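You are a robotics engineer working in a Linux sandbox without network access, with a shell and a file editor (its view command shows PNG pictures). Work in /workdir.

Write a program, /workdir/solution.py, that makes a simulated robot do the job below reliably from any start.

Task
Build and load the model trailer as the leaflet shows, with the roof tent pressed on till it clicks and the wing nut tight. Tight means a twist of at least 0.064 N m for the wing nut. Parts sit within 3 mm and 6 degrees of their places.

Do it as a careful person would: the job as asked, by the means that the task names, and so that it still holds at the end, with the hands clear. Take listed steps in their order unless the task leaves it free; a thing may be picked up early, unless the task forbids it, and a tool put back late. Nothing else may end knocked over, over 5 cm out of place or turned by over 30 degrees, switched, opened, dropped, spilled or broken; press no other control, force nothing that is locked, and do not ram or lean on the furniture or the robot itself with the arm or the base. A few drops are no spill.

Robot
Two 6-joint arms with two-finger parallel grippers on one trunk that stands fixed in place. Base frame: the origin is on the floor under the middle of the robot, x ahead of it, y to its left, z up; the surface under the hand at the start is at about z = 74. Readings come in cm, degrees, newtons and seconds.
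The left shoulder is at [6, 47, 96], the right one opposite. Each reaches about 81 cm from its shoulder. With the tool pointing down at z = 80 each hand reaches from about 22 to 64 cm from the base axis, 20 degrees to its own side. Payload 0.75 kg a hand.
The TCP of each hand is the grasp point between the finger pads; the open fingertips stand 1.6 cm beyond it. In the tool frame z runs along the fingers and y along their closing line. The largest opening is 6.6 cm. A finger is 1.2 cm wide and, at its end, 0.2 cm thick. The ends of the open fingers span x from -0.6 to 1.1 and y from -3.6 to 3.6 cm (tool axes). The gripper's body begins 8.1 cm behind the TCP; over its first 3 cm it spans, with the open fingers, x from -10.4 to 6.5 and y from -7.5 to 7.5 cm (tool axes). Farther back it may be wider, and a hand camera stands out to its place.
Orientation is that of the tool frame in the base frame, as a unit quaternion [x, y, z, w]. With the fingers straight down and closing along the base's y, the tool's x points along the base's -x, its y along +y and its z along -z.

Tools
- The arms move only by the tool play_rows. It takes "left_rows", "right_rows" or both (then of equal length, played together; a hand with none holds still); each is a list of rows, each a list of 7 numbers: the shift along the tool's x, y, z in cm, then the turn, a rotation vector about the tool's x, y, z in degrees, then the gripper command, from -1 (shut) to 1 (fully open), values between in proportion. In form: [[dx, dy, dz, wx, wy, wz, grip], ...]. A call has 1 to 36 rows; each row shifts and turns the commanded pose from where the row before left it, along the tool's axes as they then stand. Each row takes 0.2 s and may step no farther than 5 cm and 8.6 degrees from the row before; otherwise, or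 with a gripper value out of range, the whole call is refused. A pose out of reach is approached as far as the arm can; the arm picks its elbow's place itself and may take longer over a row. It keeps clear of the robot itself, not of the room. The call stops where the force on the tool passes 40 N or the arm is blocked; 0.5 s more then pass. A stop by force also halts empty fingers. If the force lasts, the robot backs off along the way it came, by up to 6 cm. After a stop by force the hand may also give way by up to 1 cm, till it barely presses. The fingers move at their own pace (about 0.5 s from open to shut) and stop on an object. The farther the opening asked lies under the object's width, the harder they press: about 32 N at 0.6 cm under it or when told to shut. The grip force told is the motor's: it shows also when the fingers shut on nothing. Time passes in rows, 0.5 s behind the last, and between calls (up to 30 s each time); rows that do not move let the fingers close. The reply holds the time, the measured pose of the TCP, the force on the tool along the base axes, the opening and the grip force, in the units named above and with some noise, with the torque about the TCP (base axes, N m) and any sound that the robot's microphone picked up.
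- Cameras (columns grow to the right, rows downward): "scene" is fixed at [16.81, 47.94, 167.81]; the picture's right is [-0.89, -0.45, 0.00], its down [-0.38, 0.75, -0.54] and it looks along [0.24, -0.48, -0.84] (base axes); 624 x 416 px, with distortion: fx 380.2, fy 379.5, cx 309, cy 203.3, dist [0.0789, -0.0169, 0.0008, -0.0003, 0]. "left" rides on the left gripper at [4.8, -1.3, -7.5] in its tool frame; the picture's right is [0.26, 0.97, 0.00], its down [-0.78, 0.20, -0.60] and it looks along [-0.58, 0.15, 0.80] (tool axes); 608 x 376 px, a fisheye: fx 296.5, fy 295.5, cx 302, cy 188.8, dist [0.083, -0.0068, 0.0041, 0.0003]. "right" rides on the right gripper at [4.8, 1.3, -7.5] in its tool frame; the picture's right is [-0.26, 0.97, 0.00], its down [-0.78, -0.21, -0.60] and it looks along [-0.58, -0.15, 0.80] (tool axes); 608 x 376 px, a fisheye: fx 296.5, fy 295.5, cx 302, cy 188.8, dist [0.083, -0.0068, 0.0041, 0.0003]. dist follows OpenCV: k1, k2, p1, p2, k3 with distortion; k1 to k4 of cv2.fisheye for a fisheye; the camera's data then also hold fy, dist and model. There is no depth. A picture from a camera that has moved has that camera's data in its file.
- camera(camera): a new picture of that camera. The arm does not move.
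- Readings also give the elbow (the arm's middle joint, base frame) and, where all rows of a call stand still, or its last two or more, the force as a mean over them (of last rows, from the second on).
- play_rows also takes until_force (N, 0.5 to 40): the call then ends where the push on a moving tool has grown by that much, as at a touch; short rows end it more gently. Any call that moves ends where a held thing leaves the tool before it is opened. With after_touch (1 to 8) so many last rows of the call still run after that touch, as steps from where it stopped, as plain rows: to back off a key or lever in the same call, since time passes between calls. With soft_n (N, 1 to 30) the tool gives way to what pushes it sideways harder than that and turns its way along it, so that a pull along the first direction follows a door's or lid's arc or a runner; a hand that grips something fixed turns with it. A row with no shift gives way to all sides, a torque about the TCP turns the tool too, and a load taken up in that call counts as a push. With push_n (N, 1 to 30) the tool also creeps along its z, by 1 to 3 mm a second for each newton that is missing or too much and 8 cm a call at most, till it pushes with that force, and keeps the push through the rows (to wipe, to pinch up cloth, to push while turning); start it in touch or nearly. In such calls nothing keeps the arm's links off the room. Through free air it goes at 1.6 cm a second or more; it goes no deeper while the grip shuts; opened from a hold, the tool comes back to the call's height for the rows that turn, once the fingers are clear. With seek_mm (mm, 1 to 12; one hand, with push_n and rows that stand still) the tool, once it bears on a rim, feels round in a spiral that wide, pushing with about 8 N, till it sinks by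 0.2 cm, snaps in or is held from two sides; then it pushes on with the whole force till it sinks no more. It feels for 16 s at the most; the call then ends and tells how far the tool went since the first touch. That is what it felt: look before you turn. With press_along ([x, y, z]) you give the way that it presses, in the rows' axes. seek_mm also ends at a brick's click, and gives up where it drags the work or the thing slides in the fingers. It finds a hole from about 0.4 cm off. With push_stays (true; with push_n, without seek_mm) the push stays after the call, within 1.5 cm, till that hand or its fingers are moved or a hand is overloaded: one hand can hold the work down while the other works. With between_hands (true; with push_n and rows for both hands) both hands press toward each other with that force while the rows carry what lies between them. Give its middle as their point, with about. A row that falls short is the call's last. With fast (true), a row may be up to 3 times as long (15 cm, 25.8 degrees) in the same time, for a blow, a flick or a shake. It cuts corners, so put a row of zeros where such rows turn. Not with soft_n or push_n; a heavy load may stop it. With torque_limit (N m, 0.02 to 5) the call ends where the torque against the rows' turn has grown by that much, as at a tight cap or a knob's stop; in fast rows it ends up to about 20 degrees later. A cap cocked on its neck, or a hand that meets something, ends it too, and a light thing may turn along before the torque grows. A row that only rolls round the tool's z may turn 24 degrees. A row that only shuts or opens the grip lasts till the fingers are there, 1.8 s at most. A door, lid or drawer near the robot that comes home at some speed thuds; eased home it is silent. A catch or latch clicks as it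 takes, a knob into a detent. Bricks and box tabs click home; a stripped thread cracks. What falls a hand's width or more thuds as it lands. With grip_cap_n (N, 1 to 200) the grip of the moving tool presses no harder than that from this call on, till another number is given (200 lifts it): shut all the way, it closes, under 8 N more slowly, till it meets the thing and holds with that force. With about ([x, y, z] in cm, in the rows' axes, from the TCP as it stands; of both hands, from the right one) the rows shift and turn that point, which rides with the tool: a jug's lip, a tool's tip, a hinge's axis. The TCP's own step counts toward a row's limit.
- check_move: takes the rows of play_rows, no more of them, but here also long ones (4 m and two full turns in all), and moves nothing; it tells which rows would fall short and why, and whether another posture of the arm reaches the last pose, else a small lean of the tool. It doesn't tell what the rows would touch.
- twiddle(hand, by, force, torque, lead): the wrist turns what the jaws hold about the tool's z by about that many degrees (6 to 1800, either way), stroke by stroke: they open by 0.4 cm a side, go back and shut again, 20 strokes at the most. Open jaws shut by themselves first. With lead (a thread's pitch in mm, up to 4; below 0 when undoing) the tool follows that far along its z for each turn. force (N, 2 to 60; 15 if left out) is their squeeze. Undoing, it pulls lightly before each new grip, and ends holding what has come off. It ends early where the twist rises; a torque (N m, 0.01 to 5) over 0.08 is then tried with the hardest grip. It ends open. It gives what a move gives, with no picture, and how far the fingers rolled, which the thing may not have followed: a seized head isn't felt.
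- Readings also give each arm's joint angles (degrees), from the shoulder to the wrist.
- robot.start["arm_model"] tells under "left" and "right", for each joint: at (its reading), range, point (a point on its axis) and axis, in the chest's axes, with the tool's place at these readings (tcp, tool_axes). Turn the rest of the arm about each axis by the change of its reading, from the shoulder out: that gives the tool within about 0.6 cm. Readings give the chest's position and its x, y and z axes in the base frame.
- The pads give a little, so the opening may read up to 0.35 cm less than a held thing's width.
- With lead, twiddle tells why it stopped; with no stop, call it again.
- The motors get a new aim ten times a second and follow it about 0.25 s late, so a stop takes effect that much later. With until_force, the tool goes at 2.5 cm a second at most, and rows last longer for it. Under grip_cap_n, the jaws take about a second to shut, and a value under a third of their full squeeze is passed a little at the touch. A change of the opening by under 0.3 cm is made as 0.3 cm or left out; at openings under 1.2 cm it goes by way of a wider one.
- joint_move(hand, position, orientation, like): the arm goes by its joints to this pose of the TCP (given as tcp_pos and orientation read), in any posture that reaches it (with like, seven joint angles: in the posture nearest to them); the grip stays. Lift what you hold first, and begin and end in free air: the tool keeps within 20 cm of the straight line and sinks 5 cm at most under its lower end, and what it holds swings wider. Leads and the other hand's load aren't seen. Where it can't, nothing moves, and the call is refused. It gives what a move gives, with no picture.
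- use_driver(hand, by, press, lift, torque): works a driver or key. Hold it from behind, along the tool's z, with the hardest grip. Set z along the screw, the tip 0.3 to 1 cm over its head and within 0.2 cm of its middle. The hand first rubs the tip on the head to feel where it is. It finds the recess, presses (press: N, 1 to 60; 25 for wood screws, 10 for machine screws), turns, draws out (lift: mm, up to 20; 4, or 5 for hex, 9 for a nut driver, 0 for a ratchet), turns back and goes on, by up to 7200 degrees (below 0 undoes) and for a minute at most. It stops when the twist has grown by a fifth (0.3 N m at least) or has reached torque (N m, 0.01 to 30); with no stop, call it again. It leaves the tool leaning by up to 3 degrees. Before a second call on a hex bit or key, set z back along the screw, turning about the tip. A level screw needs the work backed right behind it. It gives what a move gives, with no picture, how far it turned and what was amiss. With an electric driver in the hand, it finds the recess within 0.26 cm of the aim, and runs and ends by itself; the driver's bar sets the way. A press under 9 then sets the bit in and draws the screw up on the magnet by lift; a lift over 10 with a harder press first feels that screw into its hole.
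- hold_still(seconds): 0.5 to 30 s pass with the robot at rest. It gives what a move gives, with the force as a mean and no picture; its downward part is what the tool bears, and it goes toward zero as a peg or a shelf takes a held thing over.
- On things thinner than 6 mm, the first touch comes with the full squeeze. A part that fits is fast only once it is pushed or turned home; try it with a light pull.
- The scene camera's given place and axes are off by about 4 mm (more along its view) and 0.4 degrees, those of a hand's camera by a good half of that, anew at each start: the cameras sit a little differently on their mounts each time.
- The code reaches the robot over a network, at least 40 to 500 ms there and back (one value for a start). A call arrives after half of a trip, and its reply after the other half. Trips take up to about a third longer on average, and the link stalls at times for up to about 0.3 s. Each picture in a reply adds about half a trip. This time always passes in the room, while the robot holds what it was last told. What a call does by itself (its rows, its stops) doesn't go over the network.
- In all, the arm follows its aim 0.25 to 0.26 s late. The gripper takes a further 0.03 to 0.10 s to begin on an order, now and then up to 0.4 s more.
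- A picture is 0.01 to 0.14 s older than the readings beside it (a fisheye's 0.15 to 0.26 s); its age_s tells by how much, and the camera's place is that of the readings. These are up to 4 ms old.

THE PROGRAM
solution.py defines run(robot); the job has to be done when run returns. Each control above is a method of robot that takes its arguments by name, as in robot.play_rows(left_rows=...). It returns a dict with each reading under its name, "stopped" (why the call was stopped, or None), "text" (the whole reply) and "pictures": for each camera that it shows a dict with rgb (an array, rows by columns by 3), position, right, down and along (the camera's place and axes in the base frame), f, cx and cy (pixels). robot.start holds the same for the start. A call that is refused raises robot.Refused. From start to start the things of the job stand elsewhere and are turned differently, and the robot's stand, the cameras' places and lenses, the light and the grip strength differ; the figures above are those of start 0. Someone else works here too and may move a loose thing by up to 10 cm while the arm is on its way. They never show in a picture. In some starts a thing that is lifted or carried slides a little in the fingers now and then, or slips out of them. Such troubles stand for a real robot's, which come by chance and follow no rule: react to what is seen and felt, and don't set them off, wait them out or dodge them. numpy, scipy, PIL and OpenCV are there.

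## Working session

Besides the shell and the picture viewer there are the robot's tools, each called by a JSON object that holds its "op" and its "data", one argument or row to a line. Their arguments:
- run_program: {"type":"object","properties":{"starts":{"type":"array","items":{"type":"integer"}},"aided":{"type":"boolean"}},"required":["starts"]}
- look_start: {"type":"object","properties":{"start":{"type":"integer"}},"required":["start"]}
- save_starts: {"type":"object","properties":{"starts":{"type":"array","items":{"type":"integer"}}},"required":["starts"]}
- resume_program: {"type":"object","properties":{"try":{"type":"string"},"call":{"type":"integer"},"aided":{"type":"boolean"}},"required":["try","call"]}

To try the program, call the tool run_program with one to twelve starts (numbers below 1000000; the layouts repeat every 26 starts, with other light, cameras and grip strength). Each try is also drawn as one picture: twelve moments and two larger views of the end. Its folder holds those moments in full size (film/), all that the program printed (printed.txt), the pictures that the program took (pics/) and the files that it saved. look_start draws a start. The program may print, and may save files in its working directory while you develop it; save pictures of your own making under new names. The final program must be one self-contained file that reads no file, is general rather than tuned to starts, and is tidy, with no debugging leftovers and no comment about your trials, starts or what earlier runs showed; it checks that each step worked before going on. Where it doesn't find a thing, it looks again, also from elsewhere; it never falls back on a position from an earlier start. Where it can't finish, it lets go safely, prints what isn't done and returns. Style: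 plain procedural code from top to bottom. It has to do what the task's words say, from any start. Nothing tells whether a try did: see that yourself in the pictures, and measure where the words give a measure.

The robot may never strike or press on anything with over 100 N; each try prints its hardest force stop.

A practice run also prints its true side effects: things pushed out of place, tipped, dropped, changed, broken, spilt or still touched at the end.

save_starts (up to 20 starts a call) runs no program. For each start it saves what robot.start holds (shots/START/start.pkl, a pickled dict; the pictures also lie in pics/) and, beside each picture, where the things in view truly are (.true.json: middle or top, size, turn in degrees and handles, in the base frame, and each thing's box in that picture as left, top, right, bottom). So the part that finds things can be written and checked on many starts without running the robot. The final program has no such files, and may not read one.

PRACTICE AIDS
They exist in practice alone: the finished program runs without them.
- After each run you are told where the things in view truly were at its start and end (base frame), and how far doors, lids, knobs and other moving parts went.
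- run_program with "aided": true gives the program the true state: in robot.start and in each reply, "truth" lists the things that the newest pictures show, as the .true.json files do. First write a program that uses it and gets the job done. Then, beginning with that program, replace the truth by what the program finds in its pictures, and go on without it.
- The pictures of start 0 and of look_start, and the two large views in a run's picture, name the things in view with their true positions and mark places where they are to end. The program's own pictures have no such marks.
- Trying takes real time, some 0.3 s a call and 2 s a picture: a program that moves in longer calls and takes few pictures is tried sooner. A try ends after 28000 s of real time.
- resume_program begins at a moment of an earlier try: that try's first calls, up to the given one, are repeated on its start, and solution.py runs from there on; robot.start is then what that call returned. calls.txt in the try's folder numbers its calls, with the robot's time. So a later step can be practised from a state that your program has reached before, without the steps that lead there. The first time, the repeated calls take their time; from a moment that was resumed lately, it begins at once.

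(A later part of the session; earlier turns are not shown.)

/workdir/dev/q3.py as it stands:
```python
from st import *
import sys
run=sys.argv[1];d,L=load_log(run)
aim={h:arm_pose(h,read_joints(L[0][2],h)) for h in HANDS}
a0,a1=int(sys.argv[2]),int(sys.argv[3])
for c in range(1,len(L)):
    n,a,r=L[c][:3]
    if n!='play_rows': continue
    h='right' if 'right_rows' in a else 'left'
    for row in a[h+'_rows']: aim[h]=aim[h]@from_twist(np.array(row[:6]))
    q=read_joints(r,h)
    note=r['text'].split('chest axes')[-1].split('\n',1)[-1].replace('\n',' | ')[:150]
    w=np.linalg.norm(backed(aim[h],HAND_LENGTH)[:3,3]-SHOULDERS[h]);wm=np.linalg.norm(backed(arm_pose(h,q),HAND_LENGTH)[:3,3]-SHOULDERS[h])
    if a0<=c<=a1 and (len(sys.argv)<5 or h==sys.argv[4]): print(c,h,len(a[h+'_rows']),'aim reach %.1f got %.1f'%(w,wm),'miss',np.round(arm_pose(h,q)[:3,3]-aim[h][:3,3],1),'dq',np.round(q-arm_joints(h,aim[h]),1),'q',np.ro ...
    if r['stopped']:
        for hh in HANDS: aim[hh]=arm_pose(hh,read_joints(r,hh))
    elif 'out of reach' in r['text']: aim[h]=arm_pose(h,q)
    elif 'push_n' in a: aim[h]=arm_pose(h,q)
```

```bash
cd /workdir/dev; python3 q3.py 020_start43 107 125 | cut -c1-150;  python3 q3.py 025_start136 891 899 | cut -c1-150; python3 q3.py 026_start145 776 786 | cut -c1-150;  python3 q3.py 023_start109 665 674 | cut -c1-150
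```

```text
107 left 19 aim reach 25.6 got 25.9 miss [ 0.2 -0.3  0.4] dq [ 0.2 -0.7 -0.5 -0.1  0.3  0.2] q [  5. 141.] 2.8  : [[1.0, 0.0, 0.0], [0.0, 1.0, 0.0], [
109 left 2 aim reach 25.6 got 25.9 miss [ 0.2 -0.3  0.4] dq [ 0.2 -0.6 -0.5 -0.1  0.3  0.4] q [  5. 141.] 2.7  : [[1.0, 0.0, 0.0], [0.0, 1.0, 0.0], [0
110 left 7 aim reach 24.1 got 24.9 miss [-0.7 -1.4  2.7] dq [-3.  -5.7 -1.5 -7.6  5.   6.5] q [ 10. 143.] 3.2  : [[1.0, 0.0, 0.0], [0.0, 1.0, 0.0], [0
112 left 7 aim reach 24.0 got 24.8 miss [-1.1 -1.8  3.7] dq [ -4.4  -7.9  -1.7 -11.1   6.9   9.4] q [ 10. 143.] 3.6  : [[1.0, 0.0, 0.0], [0.0, 1.0, 0.
113 left 6 aim reach 25.5 got 25.1 miss [-0.3  0.7 -0.6] dq [ 0.3  0.8  1.   0.4 -0.5 -0.7] q [  6. 142.] -5.9  : [[1.0, 0.0, 0.0], [0.0, 1.0, 0.0], [
114 left 4 aim reach 27.5 got 27.1 miss [-0.1  0.6 -0.5] dq [ 0.1  0.7  0.9  0.5 -0.3 -0.3] q [ -0. 138.] -4.8  : [[1.0, 0.0, 0.0], [0.0, 1.0, 0.0], [
115 left 2 aim reach 27.5 got 27.2 miss [-0.1  0.5 -0.5] dq [ 0.1  0.7  0.7  0.3 -0.1 -0. ] q [ -0. 138.] -3.8  : [[1.0, 0.0, 0.0], [0.0, 1.0, 0.0], [
116 left 5 aim reach 25.8 got 25.7 miss [0.  0.1 0.1] dq [ 0.1 -0.3  0.3  0.2 -0.  -0.2] q [  5. 141.] 3.0  : [[1.0, 0.0, 0.0], [0.0, 1.0, 0.0], [0.0,
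118 left 2 aim reach 25.8 got 25.7 miss [-0.   0.2 -0. ] dq [ 0.1 -0.1  0.3  0.2 -0.1 -0.2] q [  5. 141.] 1.9  : [[1.0, 0.0, 0.0], [0.0, 1.0, 0.0], [0
119 left 5 aim reach 24.5 got 24.9 miss [-1.1 -1.   2.5] dq [-3.8 -5.1 -0.7 -6.5  5.4  4.4] q [ 10. 143.] 3.0  : [[1.0, 0.0, 0.0], [0.0, 1.0, 0.0], [0
121 left 7 aim reach 24.4 got 24.8 miss [-1.5 -1.4  3.5] dq [ -5.2  -7.4  -1.  -10.2   7.3   7.4] q [ 10. 143.] 2.4  : [[1.0, 0.0, 0.0], [0.0, 1.0, 0.
122 left 6 aim reach 25.9 got 25.6 miss [-0.1  0.6 -0.6] dq [ 0.5  1.   0.6  0.2 -0.5  0.2] q [  6. 141.] -4.2  : [[1.0, 0.0, 0.0], [0.0, 1.0, 0.0], [
123 left 4 aim reach 27.5 got 27.1 miss [-0.1  0.6 -0.6] dq [ 0.2  0.8  0.9  0.2 -0.4 -0.1] q [  0. 138.] -4.9  : [[1.0, 0.0, 0.0], [0.0, 1.0, 0.0], [
124 left 2 aim reach 27.5 got 27.1 miss [-0.2  0.5 -0.5] dq [ 0.1  0.7  0.8  0.2 -0.4 -0.1] q [  0. 138.] -4.3  : [[1.0, 0.0, 0.0], [0.0, 1.0, 0.0], [
125 left 5 aim reach 25.9 got 25.9 miss [0.1 0.  0. ] dq [ 0.3 -0.1 -0.1 -0.2  0.   0.6] q [  5. 141.] 3.4  : [[1.0, 0.0, 0.0], [0.0, 1.0, 0.0], [0.0,
891 right 4 aim reach 59.5 got 59.5 miss [-0.   0.1  0.3] dq [ 0.2 -0.6  0.5 -0.1 -0.3  0.2] q [71. 33.] 1.1  : [[1.0, 0.0, 0.0], [0.0, 1.0, 0.0], [0.
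892 right 4 aim reach 59.5 got 59.4 miss [-0.1  0.   0.2] dq [ 0.2 -1.1  1.6 -0.  -0.8  0.2] q [71. 34.] 0.1  : [[1.0, 0.0, 0.0], [0.0, 1.0, 0.0], [0.
893 right 2 aim reach 59.5 got 59.3 miss [-0.2 -0.1 -0. ] dq [ 0.2 -1.   2.1 -0.  -1.2  0.2] q [71. 35.] -0.4  : [[1.0, 0.0, 0.0], [0.0, 1.0, 0.0], [0
894 right 6 aim reach 60.6 got 59.4 miss [-0.2 -1.2 -0.9] dq [ -0.7  -8.8  19.5   2.1 -10.5   4.9] q [71. 34.] 3.2  : [[1.0, 0.0, 0.0], [0.0, 1.0, 0.0
895 right 5 aim reach 59.5 got 59.4 miss [-0.3 -0.4 -1.5] dq [ 0.2  1.6  0.7 -0.2 -0.2 -0. ] q [67. 34.] -3.5  : [[1.0, 0.0, 0.0], [0.0, 1.0, 0.0], [0
896 right 2 aim reach 59.5 got 59.4 miss [-0.3 -0.3 -1.3] dq [ 0.2  1.   1.1 -0.1 -0.5 -0.1] q [67. 34.] -2.5  : [[1.0, 0.0, 0.0], [0.0, 1.0, 0.0], [0
897 right 33 aim reach 34.5 got 34.6 miss [-0.2  0.1 -0.6] dq [-0.   1.1 -0.2  0.4  0.5 -1.4] q [ 12. 122.] -2.9  : [[1.0, 0.0, 0.0], [0.0, 1.0, 0.0],
899 right 2 aim reach 34.5 got 34.6 miss [-0.2  0.1 -0.5] dq [-0.1  1.1 -0.1  0.7  0.5 -1.4] q [ 12. 122.] -1.0  : [[1.0, 0.0, 0.0], [0.0, 1.0, 0.0], 
776 right 3 aim reach 54.6 got 54.8 miss [0.2 0.1 0.3] dq [-0.2 -0.  -0.6  0.6  0.2 -0.4] q [46. 62.] 2.0  : [[1.0, 0.0, 0.0], [0.0, 1.0, 0.0], [0.0, 
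777 right 2 aim reach 54.6 got 54.7 miss [0.2 0.1 0.2] dq [-0.2 -0.  -0.5  0.6  0.2 -0.3] q [46. 62.] 3.7  : [[1.0, 0.0, 0.0], [0.0, 1.0, 0.0], [0.0, 
778 right 11 aim reach 55.2 got 55.3 miss [ 0.8 -0.9  0.1] dq [-1.2  0.1 -0.3 -0.5  0.3 -3.9] q [47. 60.] 1.9  : [[1.0, 0.0, 0.0], [0.0, 1.0, 0.0001],
779 right 5 aim reach 55.5 got 55.5 miss [ 1.  -1.1  0.1] dq [-1.4  0.  -0.2 -0.5  0.  -2.8] q [48. 59.] 1.4  : [[1.0, 0.0, -0.0001], [0.0, 1.0, 0.000
780 right 2 aim reach 55.5 got 55.5 miss [ 1.  -1.1  0.1] dq [-1.4  0.  -0.2 -0.5  0.  -2.8] q [48. 58.] 0.7  : [[1.0, 0.0, 0.0], [0.0, 1.0, 0.0001], 
781 right 2 aim reach 55.5 got 55.5 miss [ 1.1 -1.1  0.1] dq [-1.5  0.  -0.2 -0.6 -0.1 -5.8] q [48. 59.] -0.4  : [[1.0, 0.0, 0.0], [0.0, 1.0, 0.0], [0
782 right 6 aim reach 56.2 got 56.2 miss [-0.7  0.6 -1.6] dq [ 1.   1.8 -0.1  0.  -0.1  1.7] q [47. 55.] -4.3  : [[1.0, 0.0, 0.0], [0.0, 1.0, 0.0], [0
783 right 6 aim reach 59.1 got 59.0 miss [-1.2  1.4 -0. ] dq [ 1.9 -0.3  0.5  0.2 -0.3  2.4] q [48. 38.] -2.8  : [[1.0, 0.0, 0.0], [0.0, 1.0, 0.0], [0
784 right 2 aim reach 59.1 got 59.0 miss [-1.2  1.4 -0.1] dq [ 1.9 -0.2  0.5  0.3 -0.3  2.4] q [48. 38.] -2.6  : [[1.0, 0.0, 0.0], [0.0, 1.0, 0.0], [0
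786 right 28 aim reach 57.6 got 57.6 miss [-1.1  1.3 -1.5] dq [ 1.8  1.7 -0.4 -0.4 -0.1  1.9] q [45. 47.] -1.9  : [[1.0, 0.0, 0.0], [0.0, 1.0, 0.0], [
665 right 2 aim reach 56.4 got 56.6 miss [-0.2  0.5  0.2] dq [ 0.3  0.3 -0.9  0.5  0.7  0. ] q [50. 53.] 6.1  : [[1.0, 0.0, 0.0002], [0.0, 1.0, 0.0], 
666 right 10 aim reach 55.7 got 56.0 miss [-0.1  0.5 -0.8] dq [ 0.3  1.5 -1.3  0.6  0.3  3.4] q [48. 56.] -1.4  : [[1.0, 0.0, 0.0], [0.0, 1.0, 0.0], [
667 right 6 aim reach 55.6 got 55.9 miss [-0.1  0.5 -0.7] dq [ 0.3  1.5 -1.4  0.6  0.4  3.7] q [48. 57.] -2.2  : [[1.0, 0.0, 0.0], [0.0, 1.0, 0.0], [0
668 right 2 aim reach 55.6 got 55.9 miss [-0.1  0.5 -0.7] dq [ 0.2  1.5 -1.3  0.6  0.4  3.4] q [48. 57.] -2.1  : [[1.0, 0.0, 0.0], [0.0, 1.0, 0.0], [0
669 right 2 aim reach 55.6 got 55.9 miss [-0.1  0.4 -0.7] dq [ 0.2  1.4 -1.3  0.6  0.5  4.6] q [48. 57.] 0.1  : [[1.0, 0.0, 0.0], [0.0, 1.0, 0.0], [0.
670 right 6 aim reach 56.1 got 56.1 miss [-0.3 -0.2 -0.9] dq [ 0.   1.  -0.1 -0.1  0.8 -0.3] q [46. 56.] -4.2  : [[1.0, 0.0, 0.0], [0.0, 1.0, 0.0], [0
671 right 6 aim reach 57.7 got 57.7 miss [-0.3 -0.1 -0.9] dq [ 0.1  1.  -0.1 -0.   0.8 -0.3] q [43. 47.] -3.0  : [[1.0, 0.0, 0.0], [0.0, 1.0, 0.0], [0
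672 right 2 aim reach 57.7 got 57.7 miss [-0.2 -0.1 -0.6] dq [ 0.1  0.7 -0.1 -0.   0.7 -0.4] q [43. 47.] -0.3  : [[1.0, 0.0, 0.0], [0.0, 1.0, 0.0], [0
674 right 4 aim reach 57.1 got 57.2 miss [ 0.1 -0.2 -0.1] dq [-0.3  0.5 -0.8  0.2  0.9 -1. ] q [43. 50.] 1.0  : [[1.0, 0.0, 0.0], [0.0, 1.0, 0.0], [0.
```

```bash
cd /workdir; awk '/CHECKPOINT 15 /,/CHECKPOINT 16 /' runs/026_start146/trace.txt | grep -E "MOVE|over|in\?|seated|MISSED|POST|NOTE|lowered" | cut -c1-170 | tail -75
```

```text
[1147]   lowered 1.26 [ 0.01  0.07  1.85  0.25 -0.34 -0.  ] [2.0, 2.4, 13.8]
[1149]   in? 0.06 1.95 [-0.01 -0.06  1.93  0.5  -0.07 -0.03]
[1149]   MISSED wheel 1 False
[1154]   over 2.35 [-0.05 -0.06  1.97 -0.54  0.85 -0.15]
[1157]   lowered 1.73 [ 0.04 -0.04  2.01  0.18 -0.26 -0.37] [5.9, 3.2, 0.5]
[1158]   lowered 1.26 [ 0.07  0.02  1.92  0.27 -0.46 -0.08] [0.3, 0.8, 9.5]
[1160]   in? 0.08 1.93 [-0.01 -0.08  1.9   0.01 -0.8  -0.07]
[1160]   MISSED wheel 1 False
[1164]   POST 16 6.16 0.05072633768658145 [ 0.25 -0.93 -0.26] 13.19
[1169]   over 2.35 [-0.03 -0.03  2.28  0.64 -0.09 -0.1 ]
[1171]   lowered 1.73 [ 0.06  0.01  1.99  0.22 -0.32  0.09] [-1.6, -0.6, 4.9]
[1172]   lowered 1.26 [ 0.1   0.03  1.88  0.29 -0.68 -0.04] [0.6, 0.2, 13.3]
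[1174]   in? 0.12 1.98 [ 0.11  0.01  1.94  0.31 -0.75 -0.06]
[1174]   MISSED wheel 1 False
[1179]   over 2.35 [ 0.03 -0.06  2.32  0.21 -0.65 -0.16]
[1188]   lowered 1.73 [ 0.07 -0.05  1.88 -0.01 -0.05  0.07] [-0.6, -1.7, 6.5]
[1189]   lowered 1.26 [ 0.1  -0.02  1.84 -0.   -0.25  0.07] [0.6, 0.2, 15.1]
[1191]   in? 0.10 1.97 [ 0.09  0.01  1.95 -0.33  0.32 -0.16]
[1191]   MISSED wheel 1 False
[1196]   over 2.35 [ 0.04 -0.03  2.07  0.1  -0.26  0.46]
[1202]   lowered 1.73 [ 0.11 -0.04  2.05  0.2  -0.19 -0.04] [-1.9, -2.8, 5.3]
[1203]   lowered 1.26 [ 0.15  0.    1.89  0.33 -0.5  -0.08] [0.9, 1.1, 13.9]
[1205]   in? 0.07 1.93 [ 0.02 -0.06  1.91  0.33 -0.3  -0.29]
[1205]   MISSED wheel 1 False
[1210]   over 2.35 [ 0.04 -0.03  2.17  0.09 -0.62  0.12]
[1224]   lowered 1.73 [ 0.12  0.29  2.36  0.26 -0.66  0.14] [2.5, 3.8, 14.6]
[1226]   in? 0.53 2.75 [ 0.18  0.5   2.65 -1.4   1.36  0.01]
[1226]   MISSED wheel 1 False
[1231]   over 3.48 [-0.04 -0.12  2.69  1.35 -0.83  0.2 ]
[1234]   lowered 2.84 [ 0.12  0.09  3.39  0.12 -0.6  -0.09] [-0.6, -1.1, 5.4]
[1234]   MISSED wheel 1 False
[1239]   over 3.48 [ 0.03 -0.03  3.09  0.02  1.33  0.38]
[1241]   lowered 2.84 [ 0.07 -0.09  3.08 -0.07 -0.07  0.04] [9.4, 7.1, 1.4]
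[1242]   lowered 2.35 [-0.01 -0.06  2.5   0.02 -0.14 -0.02] [2.1, 2.0, 2.3]
[1244]   over 2.35 [ 0.04  0.22  3.06 -1.66  0.82 -0.41]
[1244]   MISSED wheel 1 False
[1248]   POST 15 6.89 0.0 [ 0.39 -0.67 -0.63] 18.13
[1253]   over 3.48 [-0.03  0.06  3.12  4.67 -3.8   0.62]
[1259]   lowered 2.84 [-0.02  0.05  2.97  0.23 -0.11  0.15] [10.2, 7.3, 1.7]
[1260]   lowered 2.35 [ 0.06  0.01  2.48  0.   -0.26  0.12] [2.0, 0.9, 2.9]
[1262]   over 2.35 [-0.07  0.27  2.51  0.6   0.11  0.69]
[1265]   lowered 1.73 [ 0.03 -0.06  1.7  -0.13 -0.13 -0.29] [2.7, 2.8, 2.7]
[1266]   lowered 1.26 [ 0.02 -0.04  1.26 -0.04 -0.21 -0.22] [3.0, 2.5, 2.7]
[1267]   lowered 0.79 [ 0.02 -0.04  0.91 -0.1  -0.12 -0.14] [1.8, 1.1, 2.2]
[1268]   lowered 0.32 [ 0.02  0.    0.37 -0.11 -0.06  0.01] [0.6, 0.9, 2.7]
[1269]   lowered -0.15 [ 0.06  0.01  0.25 -0.05 -0.14  0.05] [1.5, 2.1, 5.2]
[1271]   in? 0.19 0.35 [ 0.03  0.13  0.3  -0.67 -0.79 -1.15]
[1277]   seated? 0.66 0.40 [ 0.15  0.03  0.29 -1.91  1.35 -1.23]
[1279]   seated? 0.66 0.31 [ 0.25  0.45  0.26  0.7  -0.78 -1.22]
[1281]   seated? 0.65 0.52 [ 0.    0.15  0.42 -2.23 -0.69 -1.22]
[1281] MOVE wheel 1 right True 5.66 lean 2.49 5.00 [-0.13 -0.5   2.37] [ 52.01 -19.24  88.79] 2229.30
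[1295]   over 3.48 [-0.15 -0.08  3.2   0.42  0.91  0.01]
[1298]   lowered 2.84 [ 0.04 -0.02  2.89  0.13 -0.5  -0.16] [12.8, 6.6, 1.2]
[1299]   lowered 2.35 [ 0.05  0.02  2.63  0.27 -0.58 -0.02] [2.2, 1.3, 5.0]
[1300]   over 2.35 [ 0.07 -0.01  2.6  -0.16 -1.47 -0.02]
[1313]   lowered 1.73 [ 0.06  0.25  2.58  0.4  -0.83  0.18] [5.5, 3.5, 16.2]
[1314]   in? 0.27 2.63 [ 0.07  0.25  2.58  0.48 -1.01  0.18]
[1314]   MISSED wheel 1 False
[1317]   POST 40 5.15 0.009140645573260952 [ 0.93 -0.25 -0.26] 12.84
[1322]   over 3.48 [ 0.23  0.05  3.73 -0.91 -0.57  0.03]
[1331]   lowered 2.84 [ 0.07 -0.03  2.97  0.11 -0.26 -0.18] [1.6, 0.7, 3.3]
[1332]   lowered 2.35 [-0.01  0.1   2.41  0.21  0.19  0.18] [-2.8, -1.7, 2.1]
[1334]   over 2.35 [-0.06  0.12  2.37 -0.1   0.75 -0.03]
[1337]   lowered 1.73 [ 0.04 -0.1   1.77  0.08 -0.43  0.14] [12.9, 6.7, 0.9]
[1338]   lowered 1.26 [ 0.24  0.08  1.79  0.48 -1.06  0.09] [3.1, 0.9, 2.6]
[1340]   in? 0.38 1.80 [ 0.36  0.1   1.71  0.16 -1.99 -0.09]
[1340]   MISSED wheel 1 False
[1345]   over 2.35 [-0.03 -0.05  2.41  0.31 -0.05  0.05]
[1347]   lowered 1.73 [ 0.19 -0.02  2.01  0.22 -0.33  0.  ] [1.7, 1.4, 2.8]
[1348]   lowered 1.26 [ 0.19  0.07  1.49  0.25 -0.43 -0.03] [2.1, -0.2, 2.3]
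[1349]   lowered 0.79 [ 0.24  0.09  1.02  0.25 -0.46 -0.11] [4.4, 2.8, 6.9]
[1350]   lowered 0.32 [ 0.3   0.28  1.03  0.56 -0.88  0.11] [4.2, 2.7, 13.7]
[1352]   in? 0.45 1.07 [0.14 0.43 1.04 0.72 0.14 0.07]
[1358]   seated? 0 1.08 [ 0.2   0.42  1.04  0.9   0.01 -0.05]
[1360]   seated? 0.51 0.24 [ 0.15 -0.59  0.04  1.26  0.02 -0.02]
```

```bash
cd /workdir; awk '/CHECKPOINT 16 /,0' runs/026_start146/trace.txt | cut -c1-170 | head -60; grep -n "" runs/026_start146/printed.txt | tail -5
```

```text
[1360] CHECKPOINT 16 time 2346.20 real 3955.28
[1360]   plan 0.41 [0] 0
[1360] MOVE tent 1 right True 5.18 lean 14.50 15.00 [0.73 0.   2.61] [51.56 -9.93 88.84] 2346.20
[1362]    sight tent 1 0.89 130.00 [-0.17 -0.02  0.11  0.03  0.58  0.22]
[1365]    sight tent 1 0.82 124.65 [ 0.04  0.02  0.01  0.06 -0.11 -0.  ]
[1367]    in [-0.02 -0.03 -0.02 -0.12  0.1  -0.14]
[1368]    shut 5.08 5.18 32.80
[1371]    load tent 1 0.81 119.23 [ 0.06 -0.01 -0.    0.34  0.22  0.6 ]
[1371]    trailer 0.55 368.27 [ 0.03  0.08  0.21  0.35  0.4  -0.05]
[1371]     carrier 0.75 248.00 [ 0.02  0.02  0.01  0.09 -0.14  0.02]
[1374]    load tent 1 0.79 116.00 [-0.    0.    0.01 -0.03 -0.02 -0.14]
[1374]    trailer 0.52 400.88 [-0.06 -0.05 -0.01 -0.28  0.18  0.11]
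[1374]     carrier 0.73 268.39 [ 0.02  0.03  0.    0.13 -0.17 -0.09]
[1374]   over 0.80 [-0.03 -0.03  0.48  0.06 -0.3   0.24]
[1382]   ready 2 0.05 [-0.06  0.    0.52  0.29  0.06  0.01]
[1383]   lowered 0.25 [-0.06 -0.01  0.49  0.26  0.04  0.02] [0.7, 0.4, 2.4]
[1384]   lowered -0.15 [-0.09  0.07  0.15  0.44  0.13 -0.06] [4.7, 2.5, 4.1]
[1385]    load tent 1 0.77 113.37 [-0.   -0.    0.   -0.12 -0.13 -0.11]
[1385]    trailer 0.49 400.73 [ 0.05  0.05 -0.04 -0.4  -0.29  0.1 ]
[1385]     carrier 0.73 285.11 [ 0.04  0.06  0.07  0.44  0.03 -0.23]
[1385]   in? 0.03 0.14 [ 0.02  0.    0.12  0.32 -0.05  0.15]
[1386]   pressed 1 [1.6, 2.9, 25.7]
[1391]    trailer 0.52 657.22 [-0.04 -0.19 -0.05 -0.04  0.29  0.13]
[1391]     carrier 0.60 353.92 [ 0.    0.05  0.03  0.25  0.   -0.04]
[1391]    sight tent 1 0.87 115.93 [ 0.57 -0.06  0.12 -1.38 -3.9   0.27]
[1391]    sight tent 1 0.87 115.00 [-0.45 -0.01 -0.02  0.01 -1.79  0.08]
[1391]   seated? 0.87 0.47 [-0.45 -0.01 -0.02  0.01 -1.79  0.08]
[1391]   plan 0.55 [0] 0
[1391] MOVE tent 1 right True 5.18 lean 18.75 20.00 [0.82 0.   2.54] [51.63 -9.86 88.84] 2395.90
[1393]    sight tent 1 0.87 119.00 [ 0.02  0.    0.01  0.3  -0.49  0.08]
[1396]    sight tent 1 0.80 117.71 [-0.03 -0.02  0.01 -0.05  0.38 -0.  ]
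[1398]    in [-0.01  0.04  0.07 -0.02 -0.19  0.03]
[1399]    shut 5.08 5.18 32.60
[1402]    load tent 1 0.74 107.86 [ 0.08 -0.01  0.05 -0.1   1.27  0.14]
[1402]    trailer 0.31 241.04 [-0.01 -0.12  0.12  0.13 -0.01  0.08]
[1404]   large [(np.float64(0.43), 97), (np.float64(0.31), 35), (np.float64(0.38), 47)]
[1406]   large [(np.float64(0.35), 140), (np.float64(0.2), 31), (np.float64(0.26), 36)]
[1408]   large [(np.float64(0.29), 57), (np.float64(0.47), 104), (np.float64(0.35), 85)]
[1408] INSERT FAILED
[1411]    load tent 1 0.73 107.37 [-0.01 -0.   -0.   -0.06  0.14 -0.05]
[1413]    down [-0.31  0.26  0.85  0.89  1.09 -0.66]
[1417]   plan 0.63 [0] 0
[1417] MOVE tent 1 right True 5.18 lean 18.63 20.00 [ 0.07 -0.    2.82] [51.63 -9.86 88.84] 2457.40
[1419]    sight tent 1 0.34 59.92 [-0.46 -0.07 -0.2  -0.07 -2.35  1.86]
[1425]    try tent 1 [ 0.01 -0.02  1.  ] 2 0.40 [  10.84   14.01   -0.07   -0.59    1.45 -178.19]
[1425]    try tent 1 [-0.01  0.02  1.  ] 2 0.40 [10.85 13.98 -0.07  1.21  0.78  2.18]
[1425]    try tent 1 [ 0.01 -0.01  1.  ] 2 0.09 [10.   15.73 -0.02 -0.11 -1.22 75.43]
[1425]    try tent 1 [ 0.03 -0.02  1.  ] 1 0.18 [ 8.91 12.9  -0.09  0.39 -2.1  79.91]
[1425]    try tent 1 [0.01 0.   1.  ] 1 0.05 [ -3.65  15.     0.     0.76   0.27 178.82]
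[1425]    try tent 1 [ 0.08 -0.   -1.  ] 2 0.07 [   9.86   15.02    2.33 -144.86 -101.63   -5.83]
[1425]    try tent 1 [ 0.05 -0.   -1.  ] 1 0.07 [   9.81   14.82    2.35 -145.57 -103.     -3.51]
[1425]    try tent 1 [ 0.01  1.   -0.05] 1 0.04 [ -1.33  14.56   2.65  70.16 -73.3  -68.78]
[1425]    comb tent 1 16 3 0.35 0.23 [  52.97  -10.82   92.27 -178.89   -2.83   -2.1 ]
[1425]    comb tent 1 16 3 0.38 0.77 [  51.29   -9.5    91.05 -124.57 -126.57   -8.15]
[1425]    comb tent 1 16 3 0.44 0.56 [  51.48  -11.87   91.86  121.89 -113.58   15.28]
[1425]    comb tent 1 16 3 0.27 0.28 [  48.23  -10.99   92.16    6.37 -169.78    0.6 ]
[1425]    comb tent 1 16 3 0.51 1.01 [ 51.49 -10.24  88.21   0.48  -2.5  -88.6 ]
[1425]    comb tent 1 16 3 0.32 0.05 [  49.29   -9.75   91.78   -1.16 -167.46    0.04]
[1425]    comb tent 1 16 3 0.35 0.42 [  52.94  -10.85   92.38 -179.44   -2.5    -3.34]
[1425]    comb tent 1 16 3 0.53 1.11 [ 51.35 -10.17  88.16  -1.83  -1.88  91.38]
1:began 15:30:13
2:Not done: tent, nut
3:ended 16:51:52 calls 1663 real 4899 in robot 4395 cpu 352
```

```bash
cd /workdir/dev; python3 ov.py 026_start146 "[1148,1149,1190,1191,1270,1271,1358,1360,1391]" 1 "(0,0,608,376)" 3; grep -n "def wheel_model" -A 16 ../src/25_models.py;  grep -n "def rack_model" -A 22 ../src/25_models.py; grep -n "def tent_model" -A 26 ../src/25_models.py
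```

```text
134:def wheel_model():
135-    radius, side, top, shoulder = 2.83, 2.55, 2.22, 0.32
136-    tyre = lathe(0, 0, [(side, 0), (radius, shoulder), (radius, top - shoulder), (side, top)], 32)
137-    marks = [circle_mark(0, 0, top, 1.46, 24), circle_mark(0, 0, top, 0.28)]
138-    return [tyre], marks + [(points * (1, 1, 0), (0, 0, -1)) for points, _ in marks], []
139-
140-
141-def nut_model():
142-    radius, top, tip, half, ear = 0.63, 1.0, 1.51, 0.17, 1.66
143-    wing = ((0.6, 0.15), (tip, 0.7), (tip, ear), (1.02, ear), (0.6, top))
144-    solids = [lathe(0, 0, [(radius, 0), (radius, top)])]
145-    solids += [np.array([(s * x, t * half, z) for x, z in wing for t in SIDES]) for s in SIDES]
146-    return solids, [circle_mark(0, 0, top, 0.25)], []
147-
148-
149-def finger_model(side):
150-    """The lines of a finger that the hand's camera sees; in the tool's frame, the gripper shut."""
115:def rack_model():
116-    """The stud stands at -y, the tent's pocket at +y."""
117-    top, plate, inner, end, bar, stud = 0.3, 3.1, 4.85, 10.1, 8.7, 0.23
118-    solids = [slab(plate, bar, 0, top), lathe(0, -5.22, [(stud, top), (stud, 3.45)], 10)]
119-    solids += pocket(0, 3.7, top, 2.58, 4.42, 0.5)
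120-    marks = []
121-    for s in SIDES:
122-        solids += [block(-inner, inner, s * bar, s * end, 0, top), block(s * inner, s * 5.3, -end, end, 0, 1.35)]
123-        solids += [block(s * plate, s * inner, t * 4.25, t * 4.8, 0, top) for t in SIDES]
124-        marks += [circle_mark(s * 3.4, t * 9.4, top, 0.31) for t in SIDES]
125-    return solids, marks, []
126-
127-
128-def tent_model():
129-    half_y, top, base = 2.59, 2.38, 0.55
130-    solids = [slab(4.35, 2.55, 0, base), slab(4.35, half_y, base, top, 0.48)]
131-    return solids, [mark for s in SIDES for mark in strap_marks(s * 2.4, 0.22, half_y + 0.02, 0.6, top + 0.02)], []
132-
133-
134-def wheel_model():
135-    radius, side, top, shoulder = 2.83, 2.55, 2.22, 0.32
136-    tyre = lathe(0, 0, [(side, 0), (radius, shoulder), (radius, top - shoulder), (side, top)], 32)
137-    marks = [circle_mark(0, 0, top, 1.46, 24), circle_mark(0, 0, top, 0.28)]
128:def tent_model():
129-    half_y, top, base = 2.59, 2.38, 0.55
130-    solids = [slab(4.35, 2.55, 0, base), slab(4.35, half_y, base, top, 0.48)]
131-    return solids, [mark for s in SIDES for mark in strap_marks(s * 2.4, 0.22, half_y + 0.02, 0.6, top + 0.02)], []
132-
133-
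134-def wheel_model():
135-    radius, side, top, shoulder = 2.83, 2.55, 2.22, 0.32
136-    tyre = lathe(0, 0, [(side, 0), (radius, shoulder), (radius, top - shoulder), (side, top)], 32)
137-    marks = [circle_mark(0, 0, top, 1.46, 24), circle_mark(0, 0, top, 0.28)]
138-    return [tyre], marks + [(points * (1, 1, 0), (0, 0, -1)) for points, _ in marks], []
139-
140-
141-def nut_model():
142-    radius, top, tip, half, ear = 0.63, 1.0, 1.51, 0.17, 1.66
143-    wing = ((0.6, 0.15), (tip, 0.7), (tip, ear), (1.02, ear), (0.6, top))
144-    solids = [lathe(0, 0, [(radius, 0), (radius, top)])]
145-    solids += [np.array([(s * x, t * half, z) for x, z in wing for t in SIDES]) for s in SIDES]
146-    return solids, [circle_mark(0, 0, top, 0.25)], []
147-
148-
149-def finger_model(side):
150-    """The lines of a finger that the hand's camera sees; in the tool's frame, the gripper shut."""
151-    def pad(x, z):
152-        return x, side * (0.17 - 0.099 * z), z
153-
154-    face = np.array([pad(1.86, -3.3), pad(0.92, 1.66), pad(-0.09, 1.67), pad(-2.28, -4.39)])
```

View /workdir/v/a.png

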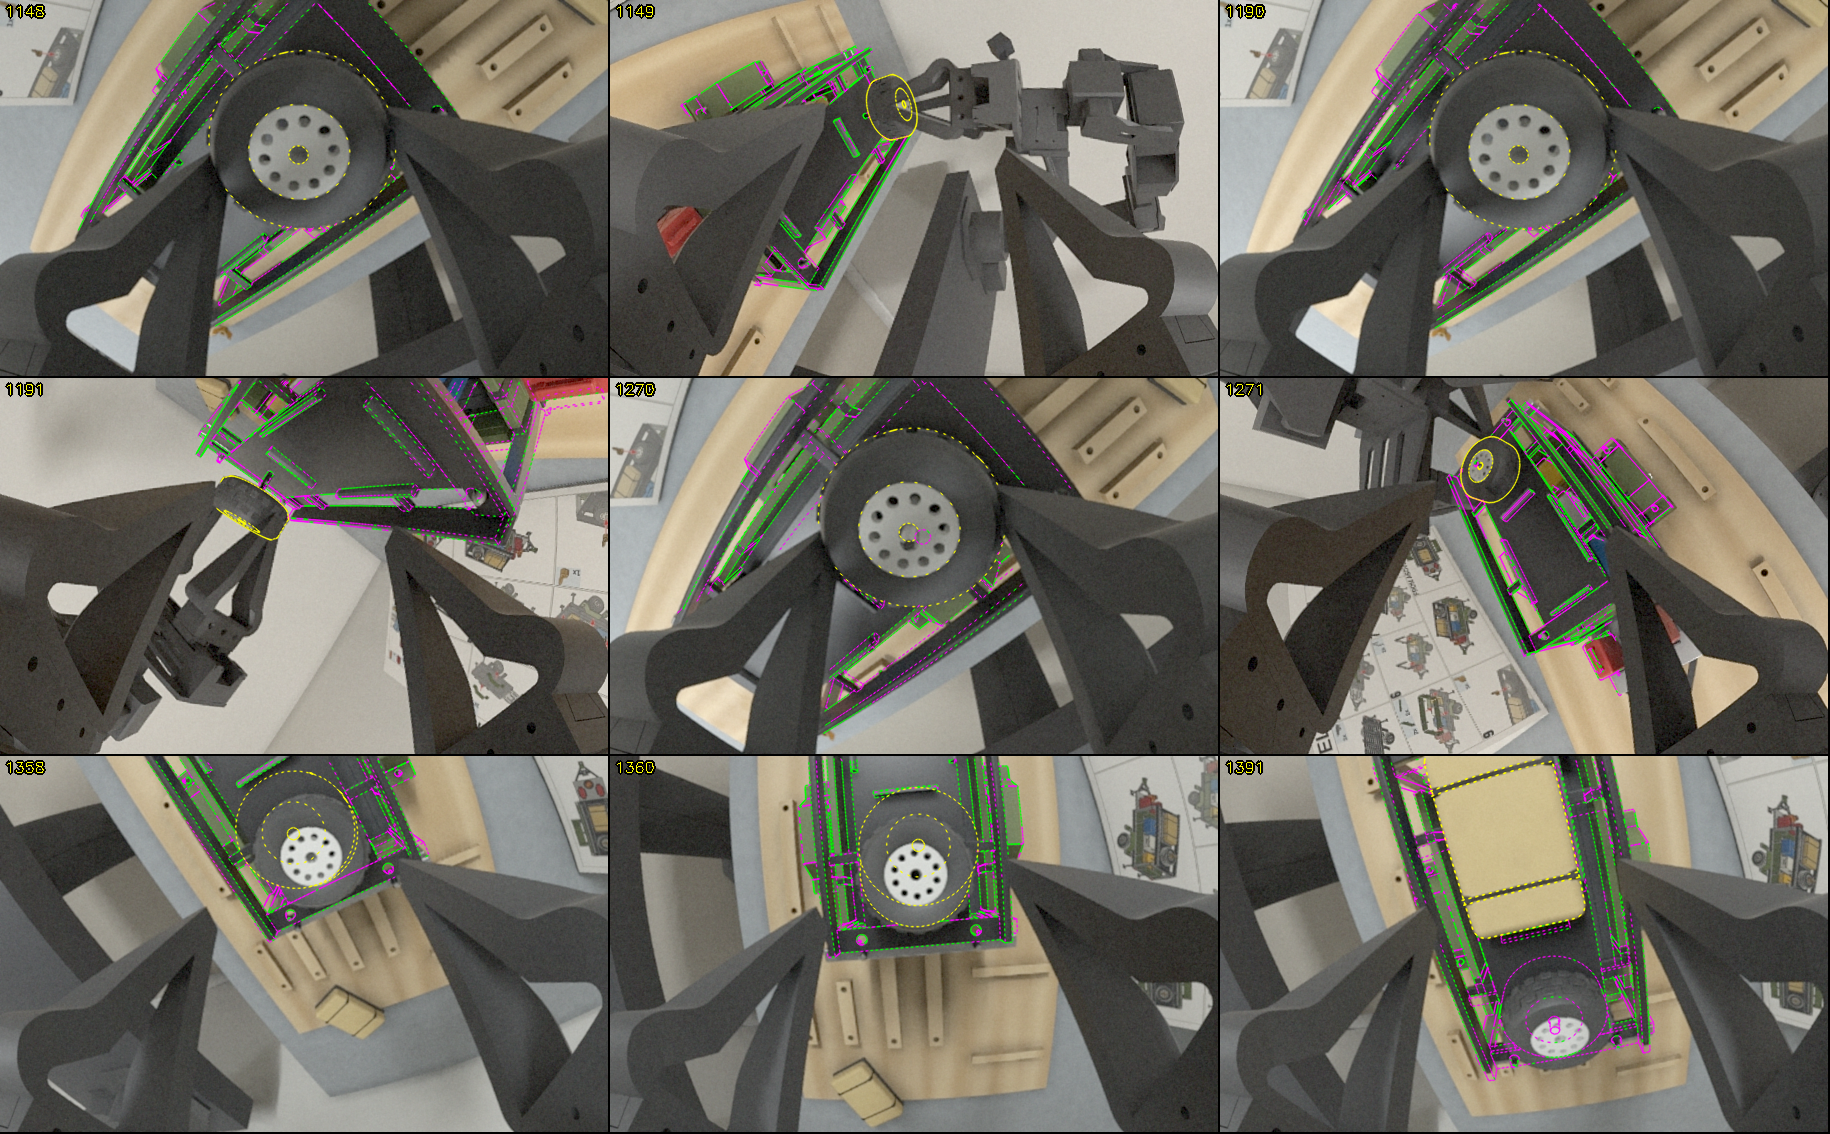

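```bash
cd /workdir; awk '/CHECKPOINT 14 /,/CHECKPOINT 15 /' runs/026_start146/trace.txt | grep -E "MOVE|over|in\?|seated|MISSED|POST|NOTE|lowered|DRAW|stand" | cut -c1-170 | tail -22; awk '/CHECKPOINT 15 /,/CHECKPOINT 16 /' runs/026_start146/trace.txt | cut -c1-150 | grep -vE "lowered|sight" | head -100
```

```text
[1010]   lowered 0.82 [-0.04 -0.01  1.03  0.12 -0.08 -0.31] [-4.1, -3.6, 1.4]
[1011]   lowered 0.33 [ 0.07  0.08  0.99  0.32 -0.36 -0.21] [1.1, 1.6, 8.3]
[1013]   in? 0.23 1.10 [ 0.08  0.15  1.02  0.03 -0.82 -0.39]
[1013]   MISSED rack 1 False
[1018]   over 1.45 [ 0.    0.05  1.5   0.49  0.14 -0.06]
[1024]   lowered 0.82 [ 0.07  0.08  1.18  0.06 -0.32 -0.02] [1.3, 1.4, 2.2]
[1025]   lowered 0.33 [ 0.05  0.19  0.68  0.21 -0.52  0.08] [3.0, 2.9, 4.1]
[1026]   lowered -0.15 [ 0.07  0.44  0.62  0.51 -0.91  0.18] [3.6, 4.1, 13.0]
[1028]   in? 0.43 1.22 [ 0.05  0.38  0.6  -3.03 -1.    0.12]
[1028]   MISSED rack 1 False
[1033]   over 1.45 [-0.07  0.02  1.31  0.75  0.26  0.02]
[1036]   lowered 0.82 [ 0.14  0.16  1.05  0.36 -0.38  0.03] [1.6, 0.7, 4.3]
[1037]   lowered 0.33 [ 0.16  0.44  1.05  0.64 -0.8   0.05] [0.0, -0.1, 8.7]
[1039]   in? 0.54 1.24 [ 0.13  0.5   1.01 -0.54 -1.43 -0.15]
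[1039]   MISSED rack 1 False
[1043]   POST 35 3.61 0.0 [-0.   -0.97 -0.26] 13.19
[1047]   over 1.45 [-0.02  0.11  1.41  0.17  0.63  0.39]
[1062]   lowered 0.82 [ 0.01 -0.04  0.94  0.08 -0.14  0.25] [-3.2, -3.4, -0.9]
[1063]   lowered 0.33 [ 0.01 -0.02  0.6  -0.04  0.05  0.16] [-0.4, -0.8, 1.2]
[1064]   lowered -0.15 [ 0.05  0.06  0.17  0.07 -0.09  0.26] [1.5, 1.1, 2.4]
[1066]   in? 0.07 0.17 [ 0.05 -0.    0.15  0.09 -0.1   0.09]
[1072]   seated? 0.77 0.14 [ 0.11  0.02  0.04  0.21 -0.63 -0.2 ]
[1072] CHECKPOINT 15 time 1889.50 real 3018.18
[1072]   plan 2.89 [2, 0] 0
[1072] MOVE wheel 1 left False 5.66 lean 3.36 15.00 [-0.73  0.    2.26] [38.61 -5.92 74.8 ] 1889.50
[1080]    in [ 0.02  0.1  -0.03 -0.22 -0.04  0.09]
[1081]    shut 5.47 5.66 32.80
[1085]    load wheel 1 0.77 76.06 [ 0.2   0.03 -0.25 -0.62  6.29 -0.13]
[1087]    down [ 0.16 -0.22  0.33 -0.4  -0.23 -0.29]
[1091]   plan 0.42 [0] 0
[1091] MOVE wheel 1 right True 5.66 lean 10.00 10.00 [-0.54  0.31  2.32] [ 51.76 -19.03  88.79] 1938.10
[1099]    in [-0.04 -0.   -0.09 -0.05  0.14 -0.03]
[1100]    shut 5.44 5.66 33.10
[1103]    load wheel 1 0.75 71.21 [-0.02  0.04  0.02 -2.35  0.63 -0.41]
[1103]    trailer 0.73 566.38 [ 0.07 -0.21  0.1  -0.26  0.73 -0.22]
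[1103]     carrier 0.77 356.59 [ 0.01  0.02  0.    0.12 -0.02  0.06]
[1106]    load wheel 1 0.75 71.74 [ 0.01  0.01 -0.01 -0.46 -0.1  -0.07]
[1106]    trailer 0.77 610.49 [ 0.03  0.05  0.04  0.08 -0.11 -0.06]
[1106]     carrier 0.81 353.31 [ 0.01  0.03  0.    0.13 -0.07  0.06]
[1106]   over 3.48 [-0.04 -0.05  3.42 -0.37  0.44 -0.06]
[1108]   ready 0 0.05 [-0.02 -0.04  3.25 -0.12  0.06  0.06]
[1110]   MISSED wheel 1 False
[1113]   POST 14 5.15 0.05709323128373186 [-0.23 -0.86 -0.45] 18.13
[1117]    load wheel 1 0.78 74.17 [-0.02 -0.01  0.04  0.11  0.16  0.01]
[1117]    trailer 0.72 573.83 [-0.01 -0.02  0.03 -0.18  0.03 -0.04]
[1117]     carrier 0.79 344.61 [ 0.01  0.02  0.01  0.12 -0.06 -0.01]
[1118]    trailer 0.71 607.95 [ 0.06 -0.15 -0.01 -0.2  -0.35  0.27]
[1118]     carrier 0.73 355.33 [ 0.03 -0.01  0.03  0.07 -0.09 -0.11]
[1118]    across False 0.76 24.56 [ 0.05 -0.01  0.01  0.71 -0.44  0.  ]
[1118]   over 3.48 [ 0.11 -0.05  3.36  0.76 -0.65 -0.13]
[1120]   ready 0 0.02 [-0.03  0.01  3.35  0.05 -0.12  0.1 ]
[1123]    load wheel 1 0.71 67.39 [-0.05  0.02 -0.03 -1.33 -0.55 -0.2 ]
[1123]    trailer 0.66 521.65 [-0.03 -0.06  0.   -0.01  0.35  0.02]
[1123]     carrier 0.70 318.58 [ 0.    0.    0.01  0.13  0.02 -0.03]
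[1124]    trailer 0.69 572.47 [ 0.08  0.04 -0.03 -0.42 -0.72  0.43]
[1124]     carrier 0.74 351.97 [ 0.04  0.12  0.05  0.25 -0.02 -0.13]
[1124]    across False 0.69 22.48 [ 0.13 -0.07  0.03  1.16 -0.27  0.  ]
[1124]   over 2.35 [0.01 0.25 2.77 0.26 0.35 0.22]
[1134]   ready 3 0.04 [-0.02  0.03  2.25  0.15  0.04  0.09]
[1137]    load wheel 1 0.76 72.49 [-0.13 -0.01 -0.01 -0.86  0.87 -0.19]
[1137]    trailer 0.68 589.76 [-0.01  0.31 -0.05 -0.4  -0.09  0.04]
[1137]     carrier 0.81 373.93 [ 0.03  0.01  0.01  0.08 -0.19 -0.01]
[1138]    trailer 0.68 568.38 [ 0.07 -0.29  0.   -0.12 -0.41  0.38]
[1138]     carrier 0.73 340.77 [ 0.04  0.13  0.05  0.31 -0.01 -0.15]
[1138]    across False 0.61 19.03 [ 0.01  0.01 -0.    0.52 -0.04  0.  ]
[1138]   in? 0.08 1.95 [ 0.   -0.07  1.91 -0.15 -0.72  0.19]
[1138]   MISSED wheel 1 False
[1142]    load wheel 1 0.73 70.04 [-0.03 -0.01  0.02 -0.65 -0.1  -0.11]
[1142]    trailer 0.65 544.70 [0.   0.12 0.02 0.04 0.16 0.15]
[1142]     carrier 0.77 359.71 [ 0.03  0.01  0.02  0.09 -0.16 -0.04]
[1143]    trailer 0.64 543.46 [-0.   -0.29  0.01 -0.7  -0.25  0.54]
[1143]     carrier 0.72 338.99 [0.03 0.07 0.03 0.18 0.02 0.01]
[1143]    across False 0.63 20.64 [ 0.03  0.   -0.04  0.54 -0.34  0.  ]
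[1143]   over 2.35 [-0.03 -0.05  2.42 -0.02 -0.01  0.03]
[1145]   ready 0 0.03 [ 0.   -0.    2.18  0.12 -0.05  0.06]
[1148]    load wheel 1 0.72 68.42 [-0.01  0.   -0.04 -0.63 -0.03 -0.11]
[1148]    trailer 0.63 560.31 [-0.03  0.1  -0.04 -0.14  0.31  0.03]
[1148]     carrier 0.78 363.41 [ 0.03  0.    0.02  0.   -0.26 -0.  ]
[1149]    trailer 0.62 530.10 [ 0.06 -0.35 -0.02 -0.25 -0.33  0.46]
[1149]     carrier 0.74 348.15 [ 0.04  0.13  0.04  0.34 -0.01 -0.17]
[1149]    across False 0.60 18.98 [ 0.02  0.    0.02  0.65 -0.03  0.  ]
[1149]   in? 0.06 1.95 [-0.01 -0.06  1.93  0.5  -0.07 -0.03]
[1149]   MISSED wheel 1 False
[1153]    load wheel 1 0.76 72.79 [-0.02  0.01  0.01 -0.7   0.14 -0.13]
[1153]    trailer 0.66 557.26 [-0.06 -0.07 -0.03 -0.14  0.1   0.01]
[1153]     carrier 0.77 362.53 [ 0.02  0.01  0.01  0.04 -0.17 -0.  ]
[1154]    trailer 0.62 532.78 [ 0.08 -0.23  0.05 -0.36 -0.36  0.55]
[1154]     carrier 0.71 336.31 [ 0.03  0.08  0.04  0.31 -0.04 -0.14]
[1154]    across False 0.56 17.28 [ 0.02 -0.   -0.02  0.27  0.04  0.  ]
[1154]   over 2.35 [-0.05 -0.06  1.97 -0.54  0.85 -0.15]
[1156]   ready 0 0.06 [-0.   -0.06  1.98 -0.15  0.12  0.04]
[1159]    load wheel 1 0.77 73.45 [-0.03  0.02 -0.02 -0.59  0.07 -0.11]
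[1159]    trailer 0.67 578.98 [0.02 0.1  0.02 0.07 0.45 0.01]
[1159]     carrier 0.81 369.70 [ 0.03  0.01  0.02  0.08 -0.2  -0.02]
[1160]    trailer 0.62 531.97 [ 0.04 -0.34 -0.03 -0.18 -0.39  0.4 ]
[1160]     carrier 0.71 334.03 [ 0.04  0.13  0.05  0.12 -0.02 -0.09]
[1160]    across False 0.69 21.97 [ 0.04 -0.   -0.01  0.44 -0.32  0.  ]
[1160]   in? 0.08 1.93 [-0.01 -0.08  1.9   0.01 -0.8  -0.07]
[1160]   MISSED wheel 1 False
[1164]   POST 16 6.16 0.05072633768658145 [ 0.25 -0.93 -0.26] 13.19
[1168]    load wheel 1 0.79 75.04 [-0.04  0.    0.   -0.45 -0.14 -0.07]
[1168]    trailer 0.58 459.24 [ 0.01 -0.07 -0.05 -0.04 -0.53 -0.15]
[1168]     carrier 0.71 327.28 [ 0.07  0.    0.11 -0.07  0.02  0.08]
[1169]    trailer 0.50 532.94 [-0.06  0.06  0.02  0.08 -0.05 -0.08]
[1169]     carrier 0.63 452.23 [ 0.01 -0.   -0.    0.01 -0.02  0.05]
[1169]    across False 0.81 36.17 [ 0.01  0.02  0.02  0.83 -1.06 -0.  ]
[1169]   over 2.35 [-0.03 -0.03  2.28  0.64 -0.09 -0.1 ]
[1170]   ready 0 0.02 [-0.02 -0.02  2.17  0.16 -0.1   0.09]
[1173]    load wheel 1 0.80 75.99 [ 0.01  0.01  0.01 -1.27 -0.57 -0.19]
[1173]    trailer 0.54 460.91 [-0.05  0.02 -0.24 -0.13 -0.17  0.07]
[1173]     carrier 0.58 253.14 [-0.03 -0.01 -0.06 -0.07 -0.04 -0.04]
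[1174]    trailer 0.43 460.32 [ 0.24 -0.23  0.26  0.33 -0.26 -0.63]
[1174]     carrier 0.55 394.36 [-0.03  0.05  0.01  0.1   0.27  0.37]
[1174]    across False 0.90 38.29 [-0.08  0.05 -0.22  0.64 -1.43 -0.  ]
[1174]   in? 0.12 1.98 [ 0.11  0.01  1.94  0.31 -0.75 -0.06]
[1174]   MISSED wheel 1 False
[1178]    load wheel 1 0.74 70.73 [ 0.15 -0.04 -0.19 -1.25 -0.82 -0.17]
[1178]    trailer 0.56 457.62 [ 0.02 -0.03  0.17 -0.24 -0.11  0.03]
[1178]     carrier 0.63 280.22 [-0.01 -0.01  0.01 -0.34  0.07  0.15]
[1179]    trailer 0.49 511.93 [ 0.    0.1   0.24  0.76  0.71 -0.31]
[1179]     carrier 0.60 438.08 [ 0.01 -0.02  0.   -0.05 -0.02  0.05]
[1179]    across False 0.88 38.87 [-0.07  0.02 -0.13  0.34 -1.81 -0.  ]
```

```bash
cd /workdir; for f in runs/02[2346]*/trace.txt; do echo "== $(echo $f | cut -d/ -f2) $(awk '/CHECKPOINT 15 /,/CHECKPOINT 16 /' $f | grep -E "MOVE.*True" | awk '{print "lean",$10}' | tr '\n' ' ') $(awk '/CHECKPOINT 15 /,/CHECKPOINT 16 /' $f | grep -E "lowered|MISSED|seated|POST" | sed -E 's/\[ */[/g' | awk '/lowered/{z=$6} /POST/{printf "w "} /MISSED/{printf "x%s ", z} /seated/{printf "ok(%s) ", z}')"; done | grep lean
```

```text
== 023_start104 lean 10.00  ok(0.06) 
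== 023_start105 lean 10.00  x3. w ok(0.1) 
== 023_start106 lean 10.00  ok(-0.07) 
== 023_start107 lean 20.00  ok(-0.2) 
== 023_start108 lean 5.00  x2.86 w ok(0.11) 
== 023_start111 lean 5.00  ok(0.05) 
== 023_start112 lean 10.00  x2.99 w x2.92 ok(1.83) 
== 023_start113 lean 10.00  x2.78 w x3.02 ok(0.01) 
== 023_start114 lean 5.00  x2.98 w ok(0.18) 
== 023_start115 lean 34.32 lean 0.30  x3.03 w 
== 024_start117 lean 10.00  x1.95 w ok(0.05) 
== 024_start118 lean 15.00  x2.84 w x3.03 x1.86 ok(0.82) 
== 024_start119 lean 15.00 lean 25.00 lean 35.00  x3.02 w x3.03 x3.03 x1.9 w x0.64 x0.64 x0.64 
== 024_start120 lean 10.00  x2.95 w x3.03 x3.03 x2.97 w x1.79 ok(-0.02) 
== 024_start121 lean 5.00  x1.82 w ok(0.) 
== 024_start122 lean 10.00  x1.84 w ok(0.04) 
== 024_start123 lean 35.00  x3.02 w x1.84 x1.84 x1.84 w x1.85 x1.94 ok(-0.) 
== 024_start125 lean 10.00  ok(0.47) 
== 024_start126 lean 5.00  x2.91 w ok(0.03) 
== 024_start127 lean 10.00  x1.88 w x1.85 x1.87 x2.74 w ok(-0.02) 
== 026_start140 lean 5.00  ok(0.08) 
== 026_start141 lean 35.00  ok(0.05) 
== 026_start142 lean 10.00  x2.84 w ok(0.15) 
== 026_start143 lean 15.00  x1.77 w ok(0.02) 
== 026_start144 lean 15.00  ok(0.15) 
== 026_start145 lean 35.00 lean 40.00  x1.98 w x1.88 x1.89 x1.92 w x2.2 x1.79 ok(0.19) 
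== 026_start146 lean 10.00 lean 5.00  x2.9 w x1.92 x1.85 x1.92 w x1.88 x1.84 x1.89 x2.36 x3.39 x2.5 w ok(0.25) ok(0.25) ok(0.25) x2.58 w x1.79 ok(1.03) ok(1.03) 
== 026_start147 lean 15.00  x2.84 w x2.98 ok(-0.01) 
== 026_start148 lean 15.00  x1.72 w x1.89 x1.95 x1.85 w x1.84 x1.85 ok(0.1) 
== 026_start149 lean 35.00  x1.93 w ok(0.07) 
== 026_start150 lean 15.00  x2.8 w x2.98 ok(0.26) 
== 026_start151 lean 10.00  ok(0.09) 
```

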